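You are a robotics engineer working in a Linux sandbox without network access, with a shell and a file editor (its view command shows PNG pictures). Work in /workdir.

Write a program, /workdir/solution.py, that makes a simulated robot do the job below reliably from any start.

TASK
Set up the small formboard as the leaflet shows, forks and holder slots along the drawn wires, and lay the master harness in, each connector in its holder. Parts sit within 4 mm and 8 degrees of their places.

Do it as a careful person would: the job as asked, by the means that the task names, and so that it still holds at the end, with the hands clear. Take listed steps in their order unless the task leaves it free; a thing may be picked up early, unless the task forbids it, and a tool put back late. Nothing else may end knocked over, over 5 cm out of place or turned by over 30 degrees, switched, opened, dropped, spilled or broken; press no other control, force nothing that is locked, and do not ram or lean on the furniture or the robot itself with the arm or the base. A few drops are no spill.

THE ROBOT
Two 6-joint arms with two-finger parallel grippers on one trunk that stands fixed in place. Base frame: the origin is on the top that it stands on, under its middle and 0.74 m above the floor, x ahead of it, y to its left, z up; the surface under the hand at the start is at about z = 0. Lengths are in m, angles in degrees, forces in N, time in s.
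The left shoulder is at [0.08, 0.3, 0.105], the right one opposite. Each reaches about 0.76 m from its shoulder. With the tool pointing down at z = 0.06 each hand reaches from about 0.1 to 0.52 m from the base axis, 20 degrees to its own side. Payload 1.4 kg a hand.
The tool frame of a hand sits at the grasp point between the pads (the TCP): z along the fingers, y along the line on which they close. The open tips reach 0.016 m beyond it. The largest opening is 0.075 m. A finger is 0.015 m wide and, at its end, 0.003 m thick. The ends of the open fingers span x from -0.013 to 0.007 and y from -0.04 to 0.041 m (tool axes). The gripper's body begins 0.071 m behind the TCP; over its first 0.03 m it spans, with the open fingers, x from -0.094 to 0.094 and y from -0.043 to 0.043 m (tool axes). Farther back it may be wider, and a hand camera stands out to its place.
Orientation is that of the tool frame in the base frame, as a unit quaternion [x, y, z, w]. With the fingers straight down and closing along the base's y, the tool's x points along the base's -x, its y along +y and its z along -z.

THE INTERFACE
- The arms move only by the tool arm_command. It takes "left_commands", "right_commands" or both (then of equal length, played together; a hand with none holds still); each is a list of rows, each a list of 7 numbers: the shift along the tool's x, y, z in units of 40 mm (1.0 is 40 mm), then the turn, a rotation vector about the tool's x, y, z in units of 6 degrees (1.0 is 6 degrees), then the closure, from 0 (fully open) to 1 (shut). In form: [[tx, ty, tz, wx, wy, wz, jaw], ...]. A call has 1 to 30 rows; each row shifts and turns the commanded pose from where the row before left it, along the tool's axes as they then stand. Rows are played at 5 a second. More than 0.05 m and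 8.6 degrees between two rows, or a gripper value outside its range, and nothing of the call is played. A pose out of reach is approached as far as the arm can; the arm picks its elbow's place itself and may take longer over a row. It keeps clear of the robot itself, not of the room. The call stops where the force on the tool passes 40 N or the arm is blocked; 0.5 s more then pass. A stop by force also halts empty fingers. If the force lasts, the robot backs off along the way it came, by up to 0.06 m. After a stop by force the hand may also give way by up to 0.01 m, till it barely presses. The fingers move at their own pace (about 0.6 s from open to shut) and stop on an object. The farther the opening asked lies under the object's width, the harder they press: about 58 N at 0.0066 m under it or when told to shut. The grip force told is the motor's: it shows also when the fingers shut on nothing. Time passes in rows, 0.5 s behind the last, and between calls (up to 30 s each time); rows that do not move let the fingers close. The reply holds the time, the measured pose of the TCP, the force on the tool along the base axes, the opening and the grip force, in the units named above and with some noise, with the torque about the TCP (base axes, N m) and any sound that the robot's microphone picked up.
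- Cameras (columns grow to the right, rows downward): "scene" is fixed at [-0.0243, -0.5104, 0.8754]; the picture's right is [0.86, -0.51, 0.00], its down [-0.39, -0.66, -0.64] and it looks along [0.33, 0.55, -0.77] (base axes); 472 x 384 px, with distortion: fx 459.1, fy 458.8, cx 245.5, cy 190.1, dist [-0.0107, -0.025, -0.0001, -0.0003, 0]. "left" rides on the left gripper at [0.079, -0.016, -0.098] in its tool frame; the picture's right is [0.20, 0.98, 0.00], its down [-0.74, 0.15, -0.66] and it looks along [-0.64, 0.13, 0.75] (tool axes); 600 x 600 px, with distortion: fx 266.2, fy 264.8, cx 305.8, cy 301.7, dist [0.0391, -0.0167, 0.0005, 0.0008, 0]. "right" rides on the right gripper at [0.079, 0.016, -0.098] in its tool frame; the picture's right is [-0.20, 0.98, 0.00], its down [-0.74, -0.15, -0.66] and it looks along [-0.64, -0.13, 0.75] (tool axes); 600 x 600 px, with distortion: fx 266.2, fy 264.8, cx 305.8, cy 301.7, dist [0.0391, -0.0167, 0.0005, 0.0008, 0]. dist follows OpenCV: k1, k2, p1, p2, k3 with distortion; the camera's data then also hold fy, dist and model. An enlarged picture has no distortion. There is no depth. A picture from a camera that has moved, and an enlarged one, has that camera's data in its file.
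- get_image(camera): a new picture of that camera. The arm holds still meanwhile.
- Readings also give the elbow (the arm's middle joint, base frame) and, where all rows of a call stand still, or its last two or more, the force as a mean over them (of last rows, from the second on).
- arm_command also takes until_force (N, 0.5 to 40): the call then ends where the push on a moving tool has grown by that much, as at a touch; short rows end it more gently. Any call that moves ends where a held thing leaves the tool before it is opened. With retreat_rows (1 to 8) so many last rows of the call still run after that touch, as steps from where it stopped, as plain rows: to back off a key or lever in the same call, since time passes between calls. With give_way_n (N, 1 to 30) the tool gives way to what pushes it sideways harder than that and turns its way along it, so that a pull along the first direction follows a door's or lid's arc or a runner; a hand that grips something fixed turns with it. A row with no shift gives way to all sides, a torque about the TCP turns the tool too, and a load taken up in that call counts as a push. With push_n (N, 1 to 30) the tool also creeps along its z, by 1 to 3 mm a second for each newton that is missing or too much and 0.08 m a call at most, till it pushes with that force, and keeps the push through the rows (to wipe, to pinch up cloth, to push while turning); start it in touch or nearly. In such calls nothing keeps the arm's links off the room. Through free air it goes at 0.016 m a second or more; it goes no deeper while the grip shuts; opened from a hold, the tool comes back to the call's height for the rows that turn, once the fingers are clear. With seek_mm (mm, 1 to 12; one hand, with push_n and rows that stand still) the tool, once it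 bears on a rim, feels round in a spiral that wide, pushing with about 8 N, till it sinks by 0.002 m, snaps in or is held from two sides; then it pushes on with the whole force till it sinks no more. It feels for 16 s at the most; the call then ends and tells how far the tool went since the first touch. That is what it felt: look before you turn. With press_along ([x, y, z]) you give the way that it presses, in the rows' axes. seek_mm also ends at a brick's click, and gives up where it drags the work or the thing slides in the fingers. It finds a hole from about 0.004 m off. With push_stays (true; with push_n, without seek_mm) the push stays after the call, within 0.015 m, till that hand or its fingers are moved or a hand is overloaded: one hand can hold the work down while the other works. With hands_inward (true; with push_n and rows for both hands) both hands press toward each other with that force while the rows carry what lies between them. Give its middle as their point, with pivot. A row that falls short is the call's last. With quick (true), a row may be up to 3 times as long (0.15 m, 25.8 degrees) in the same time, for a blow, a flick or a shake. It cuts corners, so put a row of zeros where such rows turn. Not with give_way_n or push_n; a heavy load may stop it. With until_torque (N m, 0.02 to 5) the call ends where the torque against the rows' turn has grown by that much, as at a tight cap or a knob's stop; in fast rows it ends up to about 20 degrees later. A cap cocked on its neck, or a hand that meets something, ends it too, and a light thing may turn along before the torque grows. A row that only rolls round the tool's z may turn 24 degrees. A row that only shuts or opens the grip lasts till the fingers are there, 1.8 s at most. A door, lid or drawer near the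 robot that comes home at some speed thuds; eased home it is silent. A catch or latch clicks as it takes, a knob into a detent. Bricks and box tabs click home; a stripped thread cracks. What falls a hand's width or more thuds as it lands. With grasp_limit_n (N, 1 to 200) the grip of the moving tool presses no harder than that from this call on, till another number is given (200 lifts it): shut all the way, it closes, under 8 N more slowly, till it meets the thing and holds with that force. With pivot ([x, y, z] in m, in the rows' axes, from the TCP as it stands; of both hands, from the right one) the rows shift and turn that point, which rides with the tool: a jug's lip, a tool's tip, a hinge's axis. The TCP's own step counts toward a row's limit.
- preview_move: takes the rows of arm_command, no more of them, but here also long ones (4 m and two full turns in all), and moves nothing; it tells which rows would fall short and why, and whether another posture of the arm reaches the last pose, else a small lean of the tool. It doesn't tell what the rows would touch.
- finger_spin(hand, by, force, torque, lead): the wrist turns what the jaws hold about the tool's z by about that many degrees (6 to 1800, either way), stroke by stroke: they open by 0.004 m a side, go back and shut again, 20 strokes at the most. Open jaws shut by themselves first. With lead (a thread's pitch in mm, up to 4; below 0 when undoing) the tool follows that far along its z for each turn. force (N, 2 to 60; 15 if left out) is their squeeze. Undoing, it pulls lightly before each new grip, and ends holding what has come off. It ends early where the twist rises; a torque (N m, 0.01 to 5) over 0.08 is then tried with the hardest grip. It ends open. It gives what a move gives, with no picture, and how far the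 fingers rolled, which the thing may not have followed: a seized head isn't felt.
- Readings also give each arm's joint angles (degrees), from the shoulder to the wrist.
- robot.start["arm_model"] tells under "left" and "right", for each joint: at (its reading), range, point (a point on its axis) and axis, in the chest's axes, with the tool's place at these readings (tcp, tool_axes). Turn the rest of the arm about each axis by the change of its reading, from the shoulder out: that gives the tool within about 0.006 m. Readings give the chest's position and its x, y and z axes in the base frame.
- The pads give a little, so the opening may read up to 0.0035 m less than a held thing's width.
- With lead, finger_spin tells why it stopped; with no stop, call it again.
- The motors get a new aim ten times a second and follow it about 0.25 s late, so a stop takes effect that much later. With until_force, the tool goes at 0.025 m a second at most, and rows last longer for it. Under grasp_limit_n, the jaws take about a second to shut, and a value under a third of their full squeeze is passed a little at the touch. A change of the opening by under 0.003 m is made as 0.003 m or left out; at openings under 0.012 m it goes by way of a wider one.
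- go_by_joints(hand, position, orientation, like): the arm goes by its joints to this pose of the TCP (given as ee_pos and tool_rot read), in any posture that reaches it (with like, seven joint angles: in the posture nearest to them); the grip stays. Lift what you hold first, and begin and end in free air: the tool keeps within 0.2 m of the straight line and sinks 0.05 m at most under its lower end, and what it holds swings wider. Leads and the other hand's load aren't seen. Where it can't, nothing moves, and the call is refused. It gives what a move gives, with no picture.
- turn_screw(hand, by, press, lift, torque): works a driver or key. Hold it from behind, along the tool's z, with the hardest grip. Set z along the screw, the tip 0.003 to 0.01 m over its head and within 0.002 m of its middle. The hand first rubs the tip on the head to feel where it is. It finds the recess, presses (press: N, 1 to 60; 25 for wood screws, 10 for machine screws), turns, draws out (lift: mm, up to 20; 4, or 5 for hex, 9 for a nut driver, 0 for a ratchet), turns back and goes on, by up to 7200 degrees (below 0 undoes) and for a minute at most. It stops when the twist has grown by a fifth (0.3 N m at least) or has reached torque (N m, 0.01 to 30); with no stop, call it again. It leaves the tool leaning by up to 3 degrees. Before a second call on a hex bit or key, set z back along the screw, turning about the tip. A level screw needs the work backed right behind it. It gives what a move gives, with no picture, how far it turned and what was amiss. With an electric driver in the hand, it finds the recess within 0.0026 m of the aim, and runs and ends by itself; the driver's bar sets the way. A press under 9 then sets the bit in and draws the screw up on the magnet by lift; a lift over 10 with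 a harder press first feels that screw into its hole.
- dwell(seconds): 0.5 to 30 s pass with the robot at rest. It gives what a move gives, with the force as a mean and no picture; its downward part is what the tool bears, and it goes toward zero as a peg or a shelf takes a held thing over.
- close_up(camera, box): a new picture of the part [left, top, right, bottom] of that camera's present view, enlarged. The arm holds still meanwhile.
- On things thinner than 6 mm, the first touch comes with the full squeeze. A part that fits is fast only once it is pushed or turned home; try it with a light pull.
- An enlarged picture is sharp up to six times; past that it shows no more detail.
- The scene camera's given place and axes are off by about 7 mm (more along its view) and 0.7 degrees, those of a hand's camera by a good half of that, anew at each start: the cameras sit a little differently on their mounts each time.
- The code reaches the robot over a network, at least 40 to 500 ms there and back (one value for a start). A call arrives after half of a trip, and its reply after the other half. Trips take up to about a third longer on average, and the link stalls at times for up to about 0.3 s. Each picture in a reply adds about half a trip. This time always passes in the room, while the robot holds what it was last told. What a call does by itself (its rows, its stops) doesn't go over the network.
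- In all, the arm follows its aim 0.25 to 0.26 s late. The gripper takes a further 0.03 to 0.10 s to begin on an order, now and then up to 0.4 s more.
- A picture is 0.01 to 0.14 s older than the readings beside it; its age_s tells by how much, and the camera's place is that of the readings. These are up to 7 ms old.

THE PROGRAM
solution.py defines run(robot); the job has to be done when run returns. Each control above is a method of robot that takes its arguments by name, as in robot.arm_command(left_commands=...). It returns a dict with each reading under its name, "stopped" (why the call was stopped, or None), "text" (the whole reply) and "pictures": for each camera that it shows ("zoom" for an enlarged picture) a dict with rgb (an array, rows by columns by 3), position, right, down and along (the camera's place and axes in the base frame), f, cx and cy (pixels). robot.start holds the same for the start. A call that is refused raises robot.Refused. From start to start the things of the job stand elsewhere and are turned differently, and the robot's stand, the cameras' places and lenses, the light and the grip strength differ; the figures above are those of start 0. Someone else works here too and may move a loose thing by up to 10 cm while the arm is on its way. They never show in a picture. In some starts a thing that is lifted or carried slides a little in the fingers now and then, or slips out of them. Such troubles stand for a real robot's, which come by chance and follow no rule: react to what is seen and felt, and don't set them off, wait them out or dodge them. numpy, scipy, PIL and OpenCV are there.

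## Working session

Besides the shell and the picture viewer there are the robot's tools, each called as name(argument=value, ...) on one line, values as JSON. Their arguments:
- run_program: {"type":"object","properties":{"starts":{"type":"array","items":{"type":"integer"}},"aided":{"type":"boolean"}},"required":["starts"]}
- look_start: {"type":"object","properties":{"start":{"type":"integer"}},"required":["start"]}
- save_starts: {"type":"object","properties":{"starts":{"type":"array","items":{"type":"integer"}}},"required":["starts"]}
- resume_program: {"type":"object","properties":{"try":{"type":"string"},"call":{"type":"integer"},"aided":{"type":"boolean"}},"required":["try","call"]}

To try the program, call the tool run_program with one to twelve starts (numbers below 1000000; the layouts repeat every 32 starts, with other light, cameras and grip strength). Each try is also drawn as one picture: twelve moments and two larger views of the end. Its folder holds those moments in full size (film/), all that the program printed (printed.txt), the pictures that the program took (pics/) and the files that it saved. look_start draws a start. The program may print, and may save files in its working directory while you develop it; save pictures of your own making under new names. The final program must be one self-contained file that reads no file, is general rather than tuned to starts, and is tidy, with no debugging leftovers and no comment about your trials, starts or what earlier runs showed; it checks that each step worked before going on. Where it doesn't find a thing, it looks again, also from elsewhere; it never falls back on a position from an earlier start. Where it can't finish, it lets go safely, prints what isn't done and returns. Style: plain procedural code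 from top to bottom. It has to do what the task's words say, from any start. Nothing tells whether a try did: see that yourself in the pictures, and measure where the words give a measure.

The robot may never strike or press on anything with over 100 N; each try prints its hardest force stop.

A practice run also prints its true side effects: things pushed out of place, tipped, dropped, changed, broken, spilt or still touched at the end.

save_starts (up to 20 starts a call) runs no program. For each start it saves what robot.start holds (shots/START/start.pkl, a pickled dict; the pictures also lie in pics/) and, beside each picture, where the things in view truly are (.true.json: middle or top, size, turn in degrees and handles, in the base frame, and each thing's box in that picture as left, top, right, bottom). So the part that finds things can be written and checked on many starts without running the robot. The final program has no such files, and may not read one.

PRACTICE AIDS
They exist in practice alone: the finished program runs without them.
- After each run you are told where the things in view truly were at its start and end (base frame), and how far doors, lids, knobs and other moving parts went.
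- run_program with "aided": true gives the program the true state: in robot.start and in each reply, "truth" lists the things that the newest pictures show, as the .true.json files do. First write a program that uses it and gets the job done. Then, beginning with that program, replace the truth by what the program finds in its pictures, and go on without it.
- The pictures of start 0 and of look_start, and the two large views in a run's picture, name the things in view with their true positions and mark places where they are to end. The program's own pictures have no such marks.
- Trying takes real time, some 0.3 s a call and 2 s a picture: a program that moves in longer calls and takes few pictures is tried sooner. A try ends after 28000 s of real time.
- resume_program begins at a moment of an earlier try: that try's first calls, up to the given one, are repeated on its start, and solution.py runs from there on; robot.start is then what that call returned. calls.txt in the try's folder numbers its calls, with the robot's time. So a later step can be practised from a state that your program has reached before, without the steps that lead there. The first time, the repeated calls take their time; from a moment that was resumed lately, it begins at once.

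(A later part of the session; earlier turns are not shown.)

```bash
cd /workdir/dev; ls -la src tails; wc -l src/*; cat src/00* src/01* src/02*
```

```text
src:
total 132
drwxr-xr-x 2 agent agent  4096 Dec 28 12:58 .
drwxr-xr-x 5 agent agent  4096 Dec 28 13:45 ..
-rw-r--r-- 1 agent agent  3524 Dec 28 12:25 01_head.py
-rw-r--r-- 1 agent agent  4823 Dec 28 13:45 02_arm.py
-rw-r--r-- 1 agent agent  9573 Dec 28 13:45 03_shapes.py
-rw-r--r-- 1 agent agent 12847 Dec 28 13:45 04_vision.py
-rw-r--r-- 1 agent agent  7270 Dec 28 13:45 05_parts.py
-rw-r--r-- 1 agent agent  5280 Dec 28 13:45 06_clear.py
-rw-r--r-- 1 agent agent  7550 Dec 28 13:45 07_move.py
-rw-r--r-- 1 agent agent  8257 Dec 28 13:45 08_calibrate.py
-rw-r--r-- 1 agent agent 10460 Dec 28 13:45 09_survey.py
-rw-r--r-- 1 agent agent 10584 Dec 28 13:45 10_inspect.py
-rw-r--r-- 1 agent agent 10202 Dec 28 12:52 11_plan.py
-rw-r--r-- 1 agent agent  8149 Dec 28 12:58 12_handle.py
-rw-r--r-- 1 agent agent   562 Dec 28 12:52 19_main.py

tails:
total 24
drwxr-xr-x 2 agent agent 4096 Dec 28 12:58 .
drwxr-xr-x 5 agent agent 4096 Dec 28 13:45 ..
-rw-r--r-- 1 agent agent  489 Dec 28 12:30 cal.py
-rw-r--r-- 1 agent agent 1429 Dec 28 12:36 data.py
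-rw-r--r-- 1 agent agent  695 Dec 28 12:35 survey.py
-rw-r--r-- 1 agent agent 1588 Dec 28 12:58 t1.py
  106 src/01_head.py
  101 src/02_arm.py
  194 src/03_shapes.py
  234 src/04_vision.py
  116 src/05_parts.py
   99 src/06_clear.py
  156 src/07_move.py
  163 src/08_calibrate.py
  194 src/09_survey.py
  199 src/10_inspect.py
  187 src/11_plan.py
  160 src/12_handle.py
   16 src/19_main.py
 1925 total
"""Set up the formboard as its leaflet shows and lay the master harness in.

Both arms first calibrate themselves on the drawing of the board. The hand cameras then find every
part by fitting its shape to the edges in the pictures. A planner picks grasps that clear everything
nearby, by way of a free hole where a part has to be stood up or passed to the other hand. Each part
is measured again in the fingers before it is put in, and looked at afterwards.

Lengths are in metres and angles in radians; tables of sizes are in millimetres. A pose is a 4 x 4
matrix, and a twist is a shift followed by a rotation vector.
"""
import itertools
from types import SimpleNamespace as Record

import cv2
import numpy as np
from scipy.spatial import ConvexHull
from scipy.spatial.transform import Rotation

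MM = 0.001
DEG = np.pi / 180
X, Y, Z = 0, 1, 2
UP = np.array([0.0, 0.0, 1.0])


# ---------------------------------------------------------------- poses

def shift(x=0.0, y=0.0, z=0.0):
    x, y, z = np.broadcast_arrays(x, y, z)
    pose = np.tile(np.eye(4), x.shape + (1, 1))
    pose[..., 0, 3], pose[..., 1, 3], pose[..., 2, 3] = x, y, z
    return pose


def turn(axis, angle):
    i, j = (axis + 1) % 3, (axis + 2) % 3
    pose = np.tile(np.eye(4), np.shape(angle) + (1, 1))
    pose[..., i, i] = pose[..., j, j] = np.cos(angle)
    pose[..., j, i] = np.sin(angle)
    pose[..., i, j] = -np.sin(angle)
    return pose


def inverse(pose):
    result = np.array(pose, float)
    result[..., :3, :3] = np.swapaxes(pose[..., :3, :3], -1, -2)
    result[..., :3, 3] = -np.einsum("...ji,...j->...i", pose[..., :3, :3], pose[..., :3, 3])
    return result


def from_twist(twist):
    twist = np.array(twist, float)
    pose = shift(twist[..., 0], twist[..., 1], twist[..., 2])
    turns = Rotation.from_rotvec(twist[..., 3:].reshape(-1, 3)).as_matrix()
    pose[..., :3, :3] = turns.reshape(twist.shape[:-1] + (3, 3))
    return pose


def to_twist(pose):
    turns = Rotation.from_matrix(pose[..., :3, :3].reshape(-1, 3, 3)).as_rotvec()
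    return np.concatenate([pose[..., :3, 3], turns.reshape(pose.shape[:-2] + (3,))], -1)


def twist_map(pose):
    """The matrix that takes a small twist from the axes of this pose to the outer axes."""
    rotation = pose[:3, :3]
    return np.block([[rotation, np.cross(pose[:3, 3], rotation.T).T], [np.zeros((3, 3)), rotation]])


def carry(pose, points):
    return np.asarray(points) @ np.swapaxes(pose[..., :3, :3], -1, -2) + pose[..., None, :3, 3]


def carry_point(pose, point):
    return pose[..., :3, :3] @ np.asarray(point, float) + pose[..., :3, 3]


def length(vectors):
    return np.linalg.norm(vectors, axis=-1)


def unit(vectors):
    return vectors / np.maximum(length(vectors), 1e-12)[..., None]


def pose_gap(first, second):
    """The distance and the angle between two poses."""
    twist = to_twist(inverse(first) @ second)
    return length(twist[..., :3]), length(twist[..., 3:])


def heading(pose):
    return np.arctan2(pose[..., 1, 0], pose[..., 0, 0])


def spread(distance, angle):
    """The covariance of a pose that is uncertain by this distance and this angle."""
    return np.diag(np.concatenate([np.ones(3) * distance, np.ones(3) * angle]) ** 2)


def grid(*axes):
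    return np.stack(np.meshgrid(*axes, indexing="ij"), -1).reshape(-1, len(axes)).T


def points_along(start, end, step):
    count = max(1, int(round(length(np.subtract(end, start)) / step)))
    return start + np.outer((np.arange(count) + 0.5) / count, np.subtract(end, start))


# ---------------------------------------------------------------- the arms

SIDES = ("left", "right")
ARM_BASE = {"left": shift(0.06, 0.3, 0.105), "right": shift(0.06, -0.3, 0.105)}
SHOULDER, UPPER_ARM, FOREARM, WRIST, ELBOW_BEND = 0.02, 0.264, 0.2523, 0.0741, 13.76 * DEG
HAND = shift(0.0439, 0, 0.166)
JOINTS_LOW = np.array([-140, -84, 28, -85, -72, -114]) * DEG
JOINTS_HIGH = np.array([140, 114, 168, 85, 72, 114]) * DEG
FULL_OPENING = 0.075
PARKED = {"left": np.array([20, -35, 110, 80, 0, 0]) * DEG, "right": np.array([-20, -35, 110, 80, 0, 0]) * DEG}

# What calibration finds for an arm: joint offsets, twists of its base and its camera, and sag.
OFFSETS, BASE_TWIST, CAMERA_TWIST, SAG = slice(0, 6), slice(6, 12), slice(12, 18), slice(18, 22)
ERROR_SIZES = np.array([3 * DEG] * 6 + [0.03, 0.03, 0.01] + [1.2 * DEG, 1.2 * DEG, 3 * DEG]
                       + [5 * MM] * 3 + [0.5 * DEG] * 3 + [0.1 * DEG, 0.2 * DEG, 0.6 * DEG, 0.8 * DEG])
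NO_ERRORS = np.zeros(len(ERROR_SIZES))


def joint_errors(joints, errors):
    """How far the joints truly lie from their readings: an offset, and sag under gravity."""
    upper, fore, tool = np.moveaxis(np.cumsum(joints[..., 1:4], -1), -1, 0)
    wrist = 8.8 * np.sin(tool) * (WRIST + 0.06 * np.cos(joints[..., 4]))
    elbow = wrist + 17.7 * FOREARM * np.sin(fore - ELBOW_BEND)
    shoulder = elbow + 28.4 * UPPER_ARM * np.sin(upper)
    swing = 0.53 * np.sin(joints[..., 4]) * np.cos(tool)
    sag = errors[..., SAG] * np.stack([shoulder, elbow, wrist, swing], -1)
    return errors[..., OFFSETS] + np.pad(sag, [(0, 0)] * (sag.ndim - 1) + [(1, 1)])


def link_poses(side, joints, errors):
    """The poses of the upper arm, the forearm, the wrist and the tool."""
    q = np.moveaxis(joints + joint_errors(joints, errors), -1, 0)
    base = ARM_BASE[side] @ from_twist(errors[..., BASE_TWIST])
    upper = base @ turn(Z, q[0]) @ shift(SHOULDER) @ turn(Y, q[1])
    fore = upper @ shift(z=UPPER_ARM) @ turn(Y, q[2] - ELBOW_BEND)
    wrist = fore @ shift(z=FOREARM) @ turn(Y, q[3] + ELBOW_BEND)
    return upper, fore, wrist, wrist @ shift(z=WRIST) @ turn(X, q[4]) @ turn(Z, q[5]) @ HAND


def tool_pose(side, joints, errors):
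    return link_poses(side, joints, errors)[-1]


def solve_joints(side, tool, errors):
    """The joint readings that bring the tool to this pose; NaN where it is too far."""
    hand = inverse(ARM_BASE[side] @ from_twist(errors[BASE_TWIST])) @ tool @ inverse(HAND)
    x, y, z = np.moveaxis(hand[..., :3, 3], -1, 0)
    yaw = np.arctan2(y, x)
    local = turn(Z, -yaw) @ hand
    pitch = np.arctan2(local[..., 0, 2], local[..., 2, 2]) % (2 * np.pi)
    out, up = np.hypot(x, y) - SHOULDER - WRIST * np.sin(pitch), z - WRIST * np.cos(pitch)
    cosine = (out ** 2 + up ** 2 - UPPER_ARM ** 2 - FOREARM ** 2) / (2 * UPPER_ARM * FOREARM)
    elbow = np.arccos(np.where(np.abs(cosine) <= 1, cosine, np.nan))
    upper = np.arctan2(out, up) - np.arctan2(FOREARM * np.sin(elbow), UPPER_ARM + FOREARM * np.cos(elbow))
    joints = np.stack([yaw, upper, elbow + ELBOW_BEND, pitch - upper - elbow - ELBOW_BEND,
                       np.arcsin(np.clip(-local[..., 1, 2], -1, 1)),
                       np.arctan2(local[..., 1, 0], local[..., 1, 1])], -1)
    return joints - joint_errors(joints - errors[OFFSETS], errors)


def joint_room(joints):
    """The angle left to the nearest end of a joint's range, the elbow's counting less; below zero where out of reach."""
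    room = np.minimum((joints - JOINTS_LOW) * [1, 1, 0.35, 1, 1, 1], JOINTS_HIGH - joints).min(-1)
    return np.nan_to_num(room, nan=-1.0)


def read_tool(reply, side):
    pose = shift(*reply[side + "_ee_pos"])
    pose[:3, :3] = Rotation.from_quat(reply[side + "_tool_rot"]).as_matrix()
    return pose


def read_camera(picture):
    pose = shift(*picture["position"])
    axes = np.column_stack([picture["right"], picture["down"], picture["along"]])
    pose[:3, :3] = Rotation.from_matrix(axes).as_matrix()
    return pose


def new_arm(start, side):
    picture = start["pictures"][side]
    return Record(side=side, errors=NO_ERRORS.copy(), opening=start[side + "_width"], load=None,
                  mount=inverse(read_tool(start, side)) @ read_camera(picture),
                  joints=solve_joints(side, read_tool(start, side), NO_ERRORS),
                  lens=Record(f=picture["f"], centre=np.array([picture["cx"], picture["cy"]]),
                              size=picture["rgb"].shape[0]),
                  doubt=np.diag(ERROR_SIZES ** 2), gain=None, calibrated=False, setbacks=[])


def tool_of(arm, joints=None):
    return tool_pose(arm.side, arm.joints if joints is None else joints, arm.errors)


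def mount_of(arm):
    return arm.mount @ from_twist(arm.errors[CAMERA_TWIST])


def joints_for(arm, tool):
    return solve_joints(arm.side, tool, arm.errors)cat: 'src/00*': No such file or directory
```

```bash
cd /workdir/dev; cat src/03* src/04*
```

```text
# ---------------------------------------------------------------- shapes

def loft(*levels):
    """The corners of a convex piece from level rectangles (z, x from, x to, y from, y to)."""
    return np.array([(x, y, z) for z, x0, x1, y0, y1 in levels for x in (x0, x1) for y in (y0, y1)]) * MM


def lathe(*levels):
    """The corners of a convex round piece from level circles (z, radius)."""
    angles = np.arange(24) * 15 * DEG
    return np.array([(r * np.cos(a), r * np.sin(a), z) for z, r in levels for a in angles]) * MM


def bevelled(x, y, z, bevel=0.7):
    """The corners of a block with bevelled edges that stands on the origin, from its half sides and its height."""
    u, v = x - bevel, y - bevel
    return loft((0, -u, u, -v, v), (z, -u, u, -v, v),
                *[(height, *sides) for height in (bevel, z - bevel) for sides in ((-x, x, -v, v), (-u, u, -y, y))])


def mirrored(piece):
    return [piece, piece * [1, -1, 1]]


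def piece_planes(pieces):
    """The bounding planes of convex pieces, padded to one array."""
    planes = [np.unique(ConvexHull(piece).equations.round(7), axis=0) for piece in pieces]
    most = max(len(rows) for rows in planes)
    return np.array([np.vstack([rows] + [rows[:1]] * (most - len(rows))) for rows in planes])


def solid(body, peg=(), step=1.2 * MM):
    """A shape made of convex pieces, with points along its edges and the two faces at each."""
    pieces = list(body) + list(peg)
    planes = piece_planes(pieces)
    rows = []
    for index, piece in enumerate(pieces):
        hull = ConvexHull(piece)
        for face, corner in itertools.product(range(len(hull.simplices)), range(3)):
            other = hull.neighbors[face, corner]
            normals = hull.equations[[face, other], :3]
            start, end = piece[np.delete(hull.simplices[face], corner)]
            if other > face and normals[0] @ normals[1] < 0.9995:
                rows += [[*point, *unit(end - start), *normals.ravel(), index < len(body)]
                         for point in points_along(start, end, step)]
    rows = np.array(rows)
    points, along, first, second = (rows[:, i:i + 3] for i in (0, 3, 6, 9))
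    covered = np.zeros(len(rows), bool)
    for normal, other in ((first, second), (second, first)):
        inward = -unit(other - normal * np.sum(normal * other, 1)[:, None])
        probe = points + (0.05 * normal + 0.15 * inward) * MM
        covered |= (np.einsum("nk,pfk->npf", probe, planes[..., :3]) + planes[..., 3]).max(2).min(1) < 0
    free = ~covered
    return Record(pieces=pieces, body=list(body), planes=planes, points=points[free], along=along[free],
                  first=first[free], second=second[free], signed=rows[free, 12] > 0)


def drawing(lines, step=2.5):
    """A flat shape from lines (x, y, x, y, signed) that are darker on their left where signed."""
    rows = []
    for x0, y0, x1, y1, signed in lines:
        start, end = np.array([x0, y0, 0.0]), np.array([x1, y1, 0.0])
        rows += [[*point * MM, *unit(end - start), signed] for point in points_along(start, end, step)]
    rows = np.array(rows)
    return Record(planes=None, points=rows[:, :3], along=rows[:, 3:6], signed=rows[:, 6] > 0)


def frame_lines(x, y, half_x, half_y, signed=True, corner=1.0, dark_inside=True):
    lines = [(x - half_x + corner, y - half_y, x + half_x - corner, y - half_y),
             (x + half_x, y - half_y + corner, x + half_x, y + half_y - corner),
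             (x + half_x - corner, y + half_y, x - half_x + corner, y + half_y),
             (x - half_x, y + half_y - corner, x - half_x, y - half_y + corner)]
    return [(line if dark_inside else line[2:] + line[:2]) + (signed,) for line in lines]


def stroke_lines(x0, y0, x1, y1, half_width):
    dx, dy = unit(np.array([y1 - y0, x0 - x1], float)) * half_width
    return [(x0 + dx, y0 + dy, x1 + dx, y1 + dy, True), (x1 - dx, y1 - dy, x0 - dx, y0 - dy, True)]


def box(pose, low, high):
    """An obstacle: a box between two corners (in mm) in the axes of a pose."""
    low, high = np.multiply(low, MM), np.multiply(high, MM)
    return Record(pose=pose @ shift(*(low + high) / 2), half=(high - low) / 2)


# The board, in its own axes: x along the trunk from white to orange, z up from its top.
# A place is (kind, x, y, the heading of the wire or of the holder's slot), in the leaflet's steps.
STEPS = [[("fork", -115, 0, 0), ("fork", -35, 0, 0), ("fork", 30, 0, 0), ("fork", 112, 0, 0)],
         [("fork", -70, 38, 90), ("fork", -55, -70, 0), ("fork", 108, 70, 0)],
         [("post", 74, 56, 0), ("post", -14, -56, 0)],
         [("green", -70, 80, -90), ("red", 155, 70, 180), ("white", -160, 0, 0),
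          ("orange", 160, 0, 180), ("yellow", -105, -70, 0)]]
PLACES = [place for step in STEPS for place in step]
HOLDERS = [place[0] for place in STEPS[3]]
HARNESS_PLACE = ("harness", 0, 0, 0)
SPARE_HOLES = [(-150, 70), (-10, 70), (70, -60), (140, -70)]
BOARD_TOP, BOARD_HALF = 26.0, (201.0, 121.0)
BLOCK_TOP, BLOCK_HALF = 21.4, (140.0, 88.0)
BLOCK_HOLES = [(x, y) for x in (-112, -56, 0, 56, 112) for y in (-58, 0, 58)]
LEAFLET_WIDTH, LEAFLET_HEIGHT, LEAFLET_DEPTH, LEAFLET_SLOPE = 420.0, 297.0, 193.0, 62 * DEG
HOLE_HALF, PEG_LENGTH = 6.2, 14.3


def board_drawing():
    lines = frame_lines(0, 0, 195, 115, dark_inside=False)
    for kind, x, y, angle in PLACES:
        if kind not in ("post", "white"):
            half = (8.95, 13.9) if kind == "fork" else (21.2, 19.2)
            lines += frame_lines(x, y, *(half[::-1] if angle % 180 else half))
    for start, end in [(-137, -126), (-104, -74), (-66, -46), (-24, -4), (4, 19), (41, 56), (64, 101), (123, 137)]:
        lines += stroke_lines(start, 0, end, 0, 3.3)
    for branch in [(-70, 5, -70, 27), (-70, 49, -70, 57), (0, -5, 0, -46), (60, 5, 60, 46), (82, 70, 97, 70),
                   (119, 70, 132, 70), (-22, -70, -44, -70), (-66, -70, -82, -70)]:
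        lines += stroke_lines(*branch, 2.62)
    return drawing(lines)


def block_drawing():
    lines = frame_lines(0, 0, *BLOCK_HALF, signed=False)
    for x, y in BLOCK_HOLES:
        lines += frame_lines(x, y, HOLE_HALF, HOLE_HALF, signed=False, corner=2.0)
    return drawing(lines, 2.0)


BOARD, BLOCK = board_drawing(), block_drawing()
LEAFLET = drawing([(210, 0, -210, 0, True), (-210, 0, -210, 120, True), (210, 120, 210, 0, True)], 4.0)

# The fingers, in tool axes: their far edge and their thickness from the tip back.
FINGER_Z = np.array([16.0, -11.0, -31.0, -43.0, -51.0, -66.0])
FINGER_BACK = np.array([-6.5, -31.5, -50.0, -70.0, -96.0, -96.0])
FINGER_THICK = np.array([3.0, 7.5, 16.8, 22.3, 26.0, 26.0])
FINGER_FRONT = 6.5


def finger_pieces(opening):
    inner = opening / 2 / MM
    levels = [(z, back, FINGER_FRONT, inner, inner + thick)
              for z, back, thick in zip(FINGER_Z, FINGER_BACK, FINGER_THICK)]
    return [piece for pair in zip(levels, levels[1:]) for piece in mirrored(loft(*pair))]


def gripper_pieces(opening):
    reach = max(opening / 2 / MM + 26, 43)
    return finger_pieces(opening) + [loft((-63, -96, 8, -reach, reach), (-86, -96, 8, -43, 43)),
                                     loft((-86, -75, -13, -31, 31), (-190, -75, -13, -31, 31))]


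def finger_boxes(tool, opening):
    """Boxes that stand for the fingers where they hide something, a little clear of what they hold."""
    inner = opening / 2 / MM + 1
    return [box(tool, (back, y, near), (FINGER_FRONT + 1, y + thick, far))
            for far, near, back, thick in zip(FINGER_Z, FINGER_Z[1:], FINGER_BACK[1:], FINGER_THICK[1:])
            for y in (inner, -inner - thick)]


def box_clearance(centres, radii, obstacles):
    """For each set of balls, how far it stays from the boxes (up to 30 mm; below zero inside)."""
    clearance = np.full(centres.shape[:-2], 0.03)
    centres = centres.astype(np.float32)
    low, high = (centres - radii[:, None]).min(-2) - 0.03, (centres + radii[:, None]).max(-2) + 0.03
    for obstacle in obstacles:
        middle, extent = obstacle.pose[:3, 3], np.abs(obstacle.pose[:3, :3]) @ obstacle.half
        near = np.all((middle + extent > low) & (middle - extent < high), -1)
        if near.any():
            local = np.abs((centres[near] - np.float32(middle)) @ np.float32(obstacle.pose[:3, :3]))
            x, y, z = np.moveaxis(local - np.float32(obstacle.half), -1, 0)
            outside = np.sqrt(np.maximum(x, 0) ** 2 + np.maximum(y, 0) ** 2 + np.maximum(z, 0) ** 2)
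            distance = outside + np.minimum(np.maximum(np.maximum(x, y), z), 0)
            clearance[near] = np.minimum(clearance[near], (distance - radii).min(-1))
    return clearance


def ball_row(start, end, radius, step):
    return [(*point, radius) for point in np.linspace(start, end, int(length(np.subtract(end, start)) / step) + 2)]


def finger_balls():
    """Balls (x, y, z, radius) that fill one finger whose inner face is at y = 0, and points on its edges."""
    balls, z = [], FINGER_Z[0] - 1.5
    while z > FINGER_Z[-1]:
        radius, back = np.interp(-z, -FINGER_Z, FINGER_THICK) / 2, np.interp(-z, -FINGER_Z, FINGER_BACK)
        step = max(4.0, 1.2 * radius)
        balls += ball_row((back + 1.4 * radius, radius, z), (FINGER_FRONT - radius, radius, z), radius, step)
        z -= step
    for face, edge in itertools.product((0, 1), (FINGER_BACK, np.full(6, FINGER_FRONT))):
        corners = np.column_stack([edge, face * FINGER_THICK, FINGER_Z])
        balls += [ball for pair in zip(corners, corners[1:]) for ball in ball_row(*pair, 0.0, 8.0)]
    return np.unique(np.array(balls), axis=0) * MM


FINGER_BALLS = finger_balls()


# ---------------------------------------------------------------- pictures

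CREAM = np.array([190.0, 183.0, 166.0])

# The range of hue and the least saturation of each thing, once the board looks cream.
COLOURS = {"red": (-16, 9, 0.5), "orange": (9, 30, 0.6), "yellow": (33, 58, 0.66), "post": (30, 105, 0.33),
           "green": (112, 155, 0.45), "fork": (203, 240, 0.45), "table": (150, 195, 0.17)}


def take_picture(job, arm, point=None, size=None):
    """A picture from a hand's camera: its whole view, or enlarged to this size around a point."""
    lens, corner, width = arm.lens, np.zeros(2), arm.lens.size
    if point is not None:
        local = carry_point(inverse(tool_of(arm) @ mount_of(arm)), point)
        width = np.clip(lens.f * size * length(local) / local[2] ** 2, lens.size / 6, lens.size)
        corner = np.clip(lens.centre + lens.f * local[:2] / local[2] - width / 2, 0, lens.size - width)
    frame = [int(value) for value in (*corner, *(corner.astype(int) + int(width)))]
    shot = job.robot.close_up(camera=arm.side, box=frame)["pictures"]["zoom"]
    arm.joints = solve_joints(arm.side, read_camera(shot) @ inverse(arm.mount), NO_ERRORS)
    held = [] if arm.load is None else [carry(arm.load.in_hand, piece) for piece in KINDS[arm.load.kind].shape.pieces]
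    return Record(arm=arm, joints=arm.joints, opening=arm.opening, held=held, rgb=shot["rgb"], f=shot["f"],
                  centre=np.array([shot["cx"], shot["cy"]]) - 0.5,
                  postures={side: other.joints for side, other in job.arms.items()})


def camera_of(picture):
    return tool_of(picture.arm, picture.joints) @ mount_of(picture.arm)


def balanced(picture):
    """The picture, smoothed, with the colours set so that the board looks cream."""
    gain = 1.0 if picture.arm.gain is None else picture.arm.gain
    return cv2.GaussianBlur(picture.rgb.astype(np.float32), (0, 0), 0.8) * np.float32(gain)


def ramp(values, middle, width):
    return np.clip(0.5 + (values - middle) / width, 0, 1)


def colour_signal(picture, kind):
    """How far each pixel has the colour of a thing, from 0 to 1."""
    hue, saturation, value = cv2.split(cv2.cvtColor(balanced(picture), cv2.COLOR_RGB2HSV))
    if kind == "white":
        return ramp(saturation, 0.095, -0.04) * ramp(value, 125, 50)
    if kind == "pale":
        return ramp(saturation, 0.15, -0.08) * ramp(value, 65, 20)
    if kind == "harness":
        return ramp(value, 42, -16)
    low, high, least = COLOURS[kind]
    away = np.abs((hue - (low + high) / 2 + 180) % 360 - 180)
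    return ramp(away, (high - low) / 2, -6) * ramp(saturation, least, 0.16) * ramp(value, 22, 12)


def project(view, points):
    """The pixels of points that are given in the camera's axes."""
    return view.centre + view.f * points[..., :2] / np.maximum(points[..., 2:], 0.005)


def pixel_rays(view, pixels):
    return np.concatenate([(pixels - view.centre) / view.f, np.ones(np.shape(pixels)[:-1] + (1,))], -1)


def point_at_height(picture, pixels, height):
    camera = camera_of(picture)
    rays = pixel_rays(picture, pixels) @ camera[:3, :3].T
    return camera[:3, 3] + rays * ((camera[2, 3] - height) / np.maximum(-rays[..., 2:], 0.01))


def sample(image, pixels, outside=0.0):
    pixels = np.clip(pixels, -9000, 9000).astype(np.float32)
    flat = pixels.reshape(-1, pixels.shape[-2], 2)
    values = cv2.remap(image, flat, None, cv2.INTER_LINEAR, borderValue=(outside,) * 4)
    return values.reshape(pixels.shape[:-1] + image.shape[2:])


def outline(picture, pose, pieces, margin=0):
    """The mask of convex pieces whose pose is given in the camera's axes, grown by some pixels."""
    mask = np.zeros(picture.rgb.shape[:2], np.uint8)
    for piece in pieces:
        local = carry(pose, piece)
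        if local[:, 2].max() > 0.01:
            pixels = np.clip(project(picture, local), -8000, 8000)
            cv2.fillConvexPoly(mask, cv2.convexHull((pixels * 8).round().astype(np.int32)), 1, shift=3)
    return grown(mask, margin)


def grown(mask, margin):
    return cv2.distanceTransform((mask == 0).astype(np.uint8), cv2.DIST_L2, 3) <= margin


def box_corners(obstacle):
    return carry(obstacle.pose, np.array(list(itertools.product(*zip(-obstacle.half, obstacle.half)))))


def gripper_mask(picture, margin, with_load=True):
    """Where the camera's own gripper is in a picture; the margin is a length at the fingers."""
    pieces = gripper_pieces(picture.opening) + getattr(picture, "held", []) * with_load
    return outline(picture, inverse(mount_of(picture.arm)), pieces, margin * picture.f / 0.125)


def sight_blocked(eye, points, obstacles):
    """Whether a box stands between the eye and each point; both may be arrays."""
    return first_hit(eye, points - eye, obstacles) < 1


def first_hit(eye, ways, obstacles):
    """How many times its own length each way from the eye goes before it meets a box."""
    nearest = np.full(np.broadcast_shapes(np.shape(eye), np.shape(ways))[:-1], np.inf)
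    for obstacle in obstacles:
        start, way = (eye - obstacle.pose[:3, 3]) @ obstacle.pose[:3, :3], ways @ obstacle.pose[:3, :3] + 1e-12
        first, second = (-obstacle.half - start) / way, (obstacle.half - start) / way
        enter, leave = np.minimum(first, second).max(-1), np.maximum(first, second).min(-1)
        nearest = np.where((0 < enter) & (enter < leave), np.minimum(nearest, enter), nearest)
    return nearest


def depth_map(picture, obstacles):
    """The depth at which each pixel meets a box, reckoned on a coarse grid."""
    camera, size = camera_of(picture), picture.rgb.shape[0]
    steps = (np.arange(150) + 0.5) * size / 150 - 0.5
    ways = pixel_rays(picture, np.dstack(np.meshgrid(steps, steps))) @ camera[:3, :3].T
    depth = np.minimum(first_hit(camera[:3, 3], ways, obstacles), 9).astype(np.float32)
    return cv2.resize(depth, (size, size), interpolation=cv2.INTER_NEAREST)


# ---------------------------------------------------------------- fitting shapes to edges

def visible_edges(shape, pose):
    """The edge points of a shape that the camera sees: their indices, the way out, and their sign."""
    eye = inverse(pose)[:3, 3]
    if shape.planes is None:
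        return np.arange(len(shape.points)), np.cross(shape.along, UP), shape.signed
    to_eye = unit(eye - shape.points)
    first, second = np.sum(shape.first * to_eye, 1), np.sum(shape.second * to_eye, 1)
    contour = first * second < 0
    crease = (np.minimum(first, second) > 0.12) & (np.sum(shape.first * shape.second, 1) < 0.9)
    index = np.flatnonzero(contour | crease)
    bulge = unit(shape.first[index] + shape.second[index])
    out = unit(np.cross(shape.along[index], to_eye[index]))
    out *= np.where(np.sum(out * bulge, 1) < 0, -1, 1)[:, None]
    start = shape.points[index] + np.where(contour[index, None], 0.25 * out, 0.1 * bulge) * MM
    height = np.einsum("nk,pfk->npf", start, shape.planes[..., :3]) + shape.planes[..., 3]
    slope = np.einsum("nk,pfk->npf", to_eye[index], shape.planes[..., :3]) + 1e-12
    enter = np.where(slope < 0, -height / slope, -np.inf).max(2)
    leave = np.where(slope > 0, -height / slope, np.inf).min(2)
    crossed = enter < leave
    seen = ~(crossed & (leave > 0)).any(1)
    on_outline = contour[index] & ~crossed[:, :len(shape.body)].any(1) & shape.signed[index]
    return index[seen], out[seen], on_outline[seen]


def edge_view(picture, inside, hidden=False, obstacles=(), alike=False):
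    """What a fit needs of a picture. Across a signed edge the inside signal falls by about 1, except where all is alike."""
    image = np.dstack([balanced(picture), inside]).astype(np.float32)
    image[hidden] = np.nan
    return Record(image=image, alike=np.zeros_like(image[..., 0]) + alike, f=picture.f, centre=picture.centre,
                  camera=camera_of(picture), obstacles=obstacles)


def measure_edges(view, shape, pose, reach):
    """Look across each visible edge of the shape for the edge in the picture, this many pixels far."""
    local = inverse(view.camera) @ pose
    index, out, signed = visible_edges(shape, local)
    points, along = shape.points[index], shape.along[index]
    in_camera = carry(local, points)
    pixels = project(view, in_camera)
    tangent = unit(project(view, carry(local, points + 1e-4 * along)) - pixels)
    normal = np.column_stack([tangent[:, 1], -tangent[:, 0]])
    normal *= np.sign(np.sum(normal * (project(view, carry(local, points + 1e-4 * out)) - pixels), 1))[:, None]
    keep = (in_camera[:, 2] > 0.03) & np.isfinite(sample(view.image, pixels[None], np.nan)[0, :, 3])
    keep &= ~sight_blocked(view.camera[:3, 3], carry(pose, points), view.obstacles)
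    if keep.sum() < 8:
        return None
    points, pixels, normal, tangent, signed = (a[keep] for a in (points, pixels, normal, tangent, signed))
    signed = signed & (sample(view.alike, (pixels + 2 * normal)[None])[0] == 0)
    steps = np.arange(-np.ceil(reach) - 3, np.ceil(reach) + 3.5)
    across = pixels[:, None] + normal[:, None] * steps[:, None]
    profile = sum(sample(view.image, across + side * tangent[:, None], np.nan) for side in (-1.5, 0, 1.5)) / 3
    slope = np.nan_to_num(length(profile[:, 3:-1, :3] - profile[:, 1:-3, :3]))
    contrast = slope[:, 1:-1] / np.nan_to_num(profile[:, 3:-3, :3].max(2) + 60, nan=60)
    fall = np.nan_to_num(np.fmax(profile[:, :-6, 3], profile[:, 1:-5, 3]) - np.fmin(profile[:, 6:, 3], profile[:, 5:-1, 3]))
    strength = np.where(signed[:, None], ramp(fall, 0.25, 0.3) * ramp(contrast, 0.02, 0.03), ramp(contrast, 0.045, 0.05))
    peak = (slope[:, 1:-1] >= slope[:, :-2]) & (slope[:, 1:-1] >= slope[:, 2:])
    appeal = peak * strength * (1 + np.minimum(contrast, 0.3) * 3) * (1 - 0.6 * (steps[3:-3] / (reach + 1)) ** 2)
    rows, best = np.arange(len(points)), appeal.argmax(1)
    before, at, after = (slope[rows, best + k] for k in range(3))
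    offset = steps[best + 3] + np.clip(0.5 * (before - after) / np.minimum(before - 2 * at + after, -1e-6), -1, 1)
    weight = (peak * strength)[rows, best]
    return Record(points=points, normal=normal, pixels=pixels, found=pixels + normal * offset[:, None],
                  weight=weight, signed=signed, matched=weight * np.exp(-(offset / 1.8) ** 2))


def edge_equations(view, edges, pose, scale):
    """The normal equations that pull the shape's edges onto those found, for a twist of the shape."""
    local = inverse(view.camera) @ pose
    points = carry(local, edges.points)
    miss = np.sum((edges.found - project(view, points)) * edges.normal, 1)
    depth = np.maximum(points[:, 2:], 0.005)
    pull = np.column_stack([edges.normal, -np.sum(edges.normal * points[:, :2] / depth, 1)]) * view.f / depth
    pull = pull @ local[:3, :3]
    jacobian = np.hstack([pull, np.cross(edges.points, pull)])
    weight = edges.weight * np.where(edges.signed, 1.0, 0.5) / (1 + (miss / scale) ** 2) ** 2 / 4
    return jacobian.T @ (jacobian * weight[:, None]), jacobian.T @ (weight * miss)


def fit_shape(views, shape, pose, covariance, reaches, prior=None, noise=np.zeros((6, 6))):
    """Fit the pose of a shape to pictures, held to a prior pose (the first guess, if none is given).

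    Each picture may see the shape off that pose by the given noise. The result has the pose, its
    covariance, what the pictures alone tell of it, and the share of the shape's edges that they show.
    """
    prior, stiffness = pose if prior is None else prior, np.linalg.inv(covariance)
    sights, information = [Record(view=view, pose=pose) for view in views], np.zeros((6, 6))
    for reach in (*reaches, None):
        for sight in sights:
            sight.edges = measure_edges(sight.view, shape, sight.pose, reach or 2)
        sights = [sight for sight in sights if sight.edges is not None]
        for narrowing in (1.0, 0.5, 0.35) if reach and sights else ():
            for sight in sights:
                told, pull = edge_equations(sight.view, sight.edges, sight.pose, max(reach * narrowing, 1.0))
                softening = np.linalg.inv(np.eye(6) + told @ noise)
                sight.told = softening @ told
                sight.pull = softening @ pull - sight.told @ to_twist(inverse(sight.pose) @ pose)
            information = sum(sight.told for sight in sights)
            pull = sum(sight.pull for sight in sights) + stiffness @ to_twist(inverse(pose) @ prior)
            step = np.linalg.solve(information + stiffness, pull)
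            pose = pose @ from_twist(step)
            for sight in sights:
                sight.pose = pose @ from_twist(noise @ (sight.pull - sight.told @ step))
    matched = np.concatenate([[0]] + [sight.edges.matched for sight in sights])
    return Record(pose=pose, information=information, covariance=np.linalg.inv(information + stiffness),
                  sights=sights, match=matched.mean(), count=matched.sum())
```

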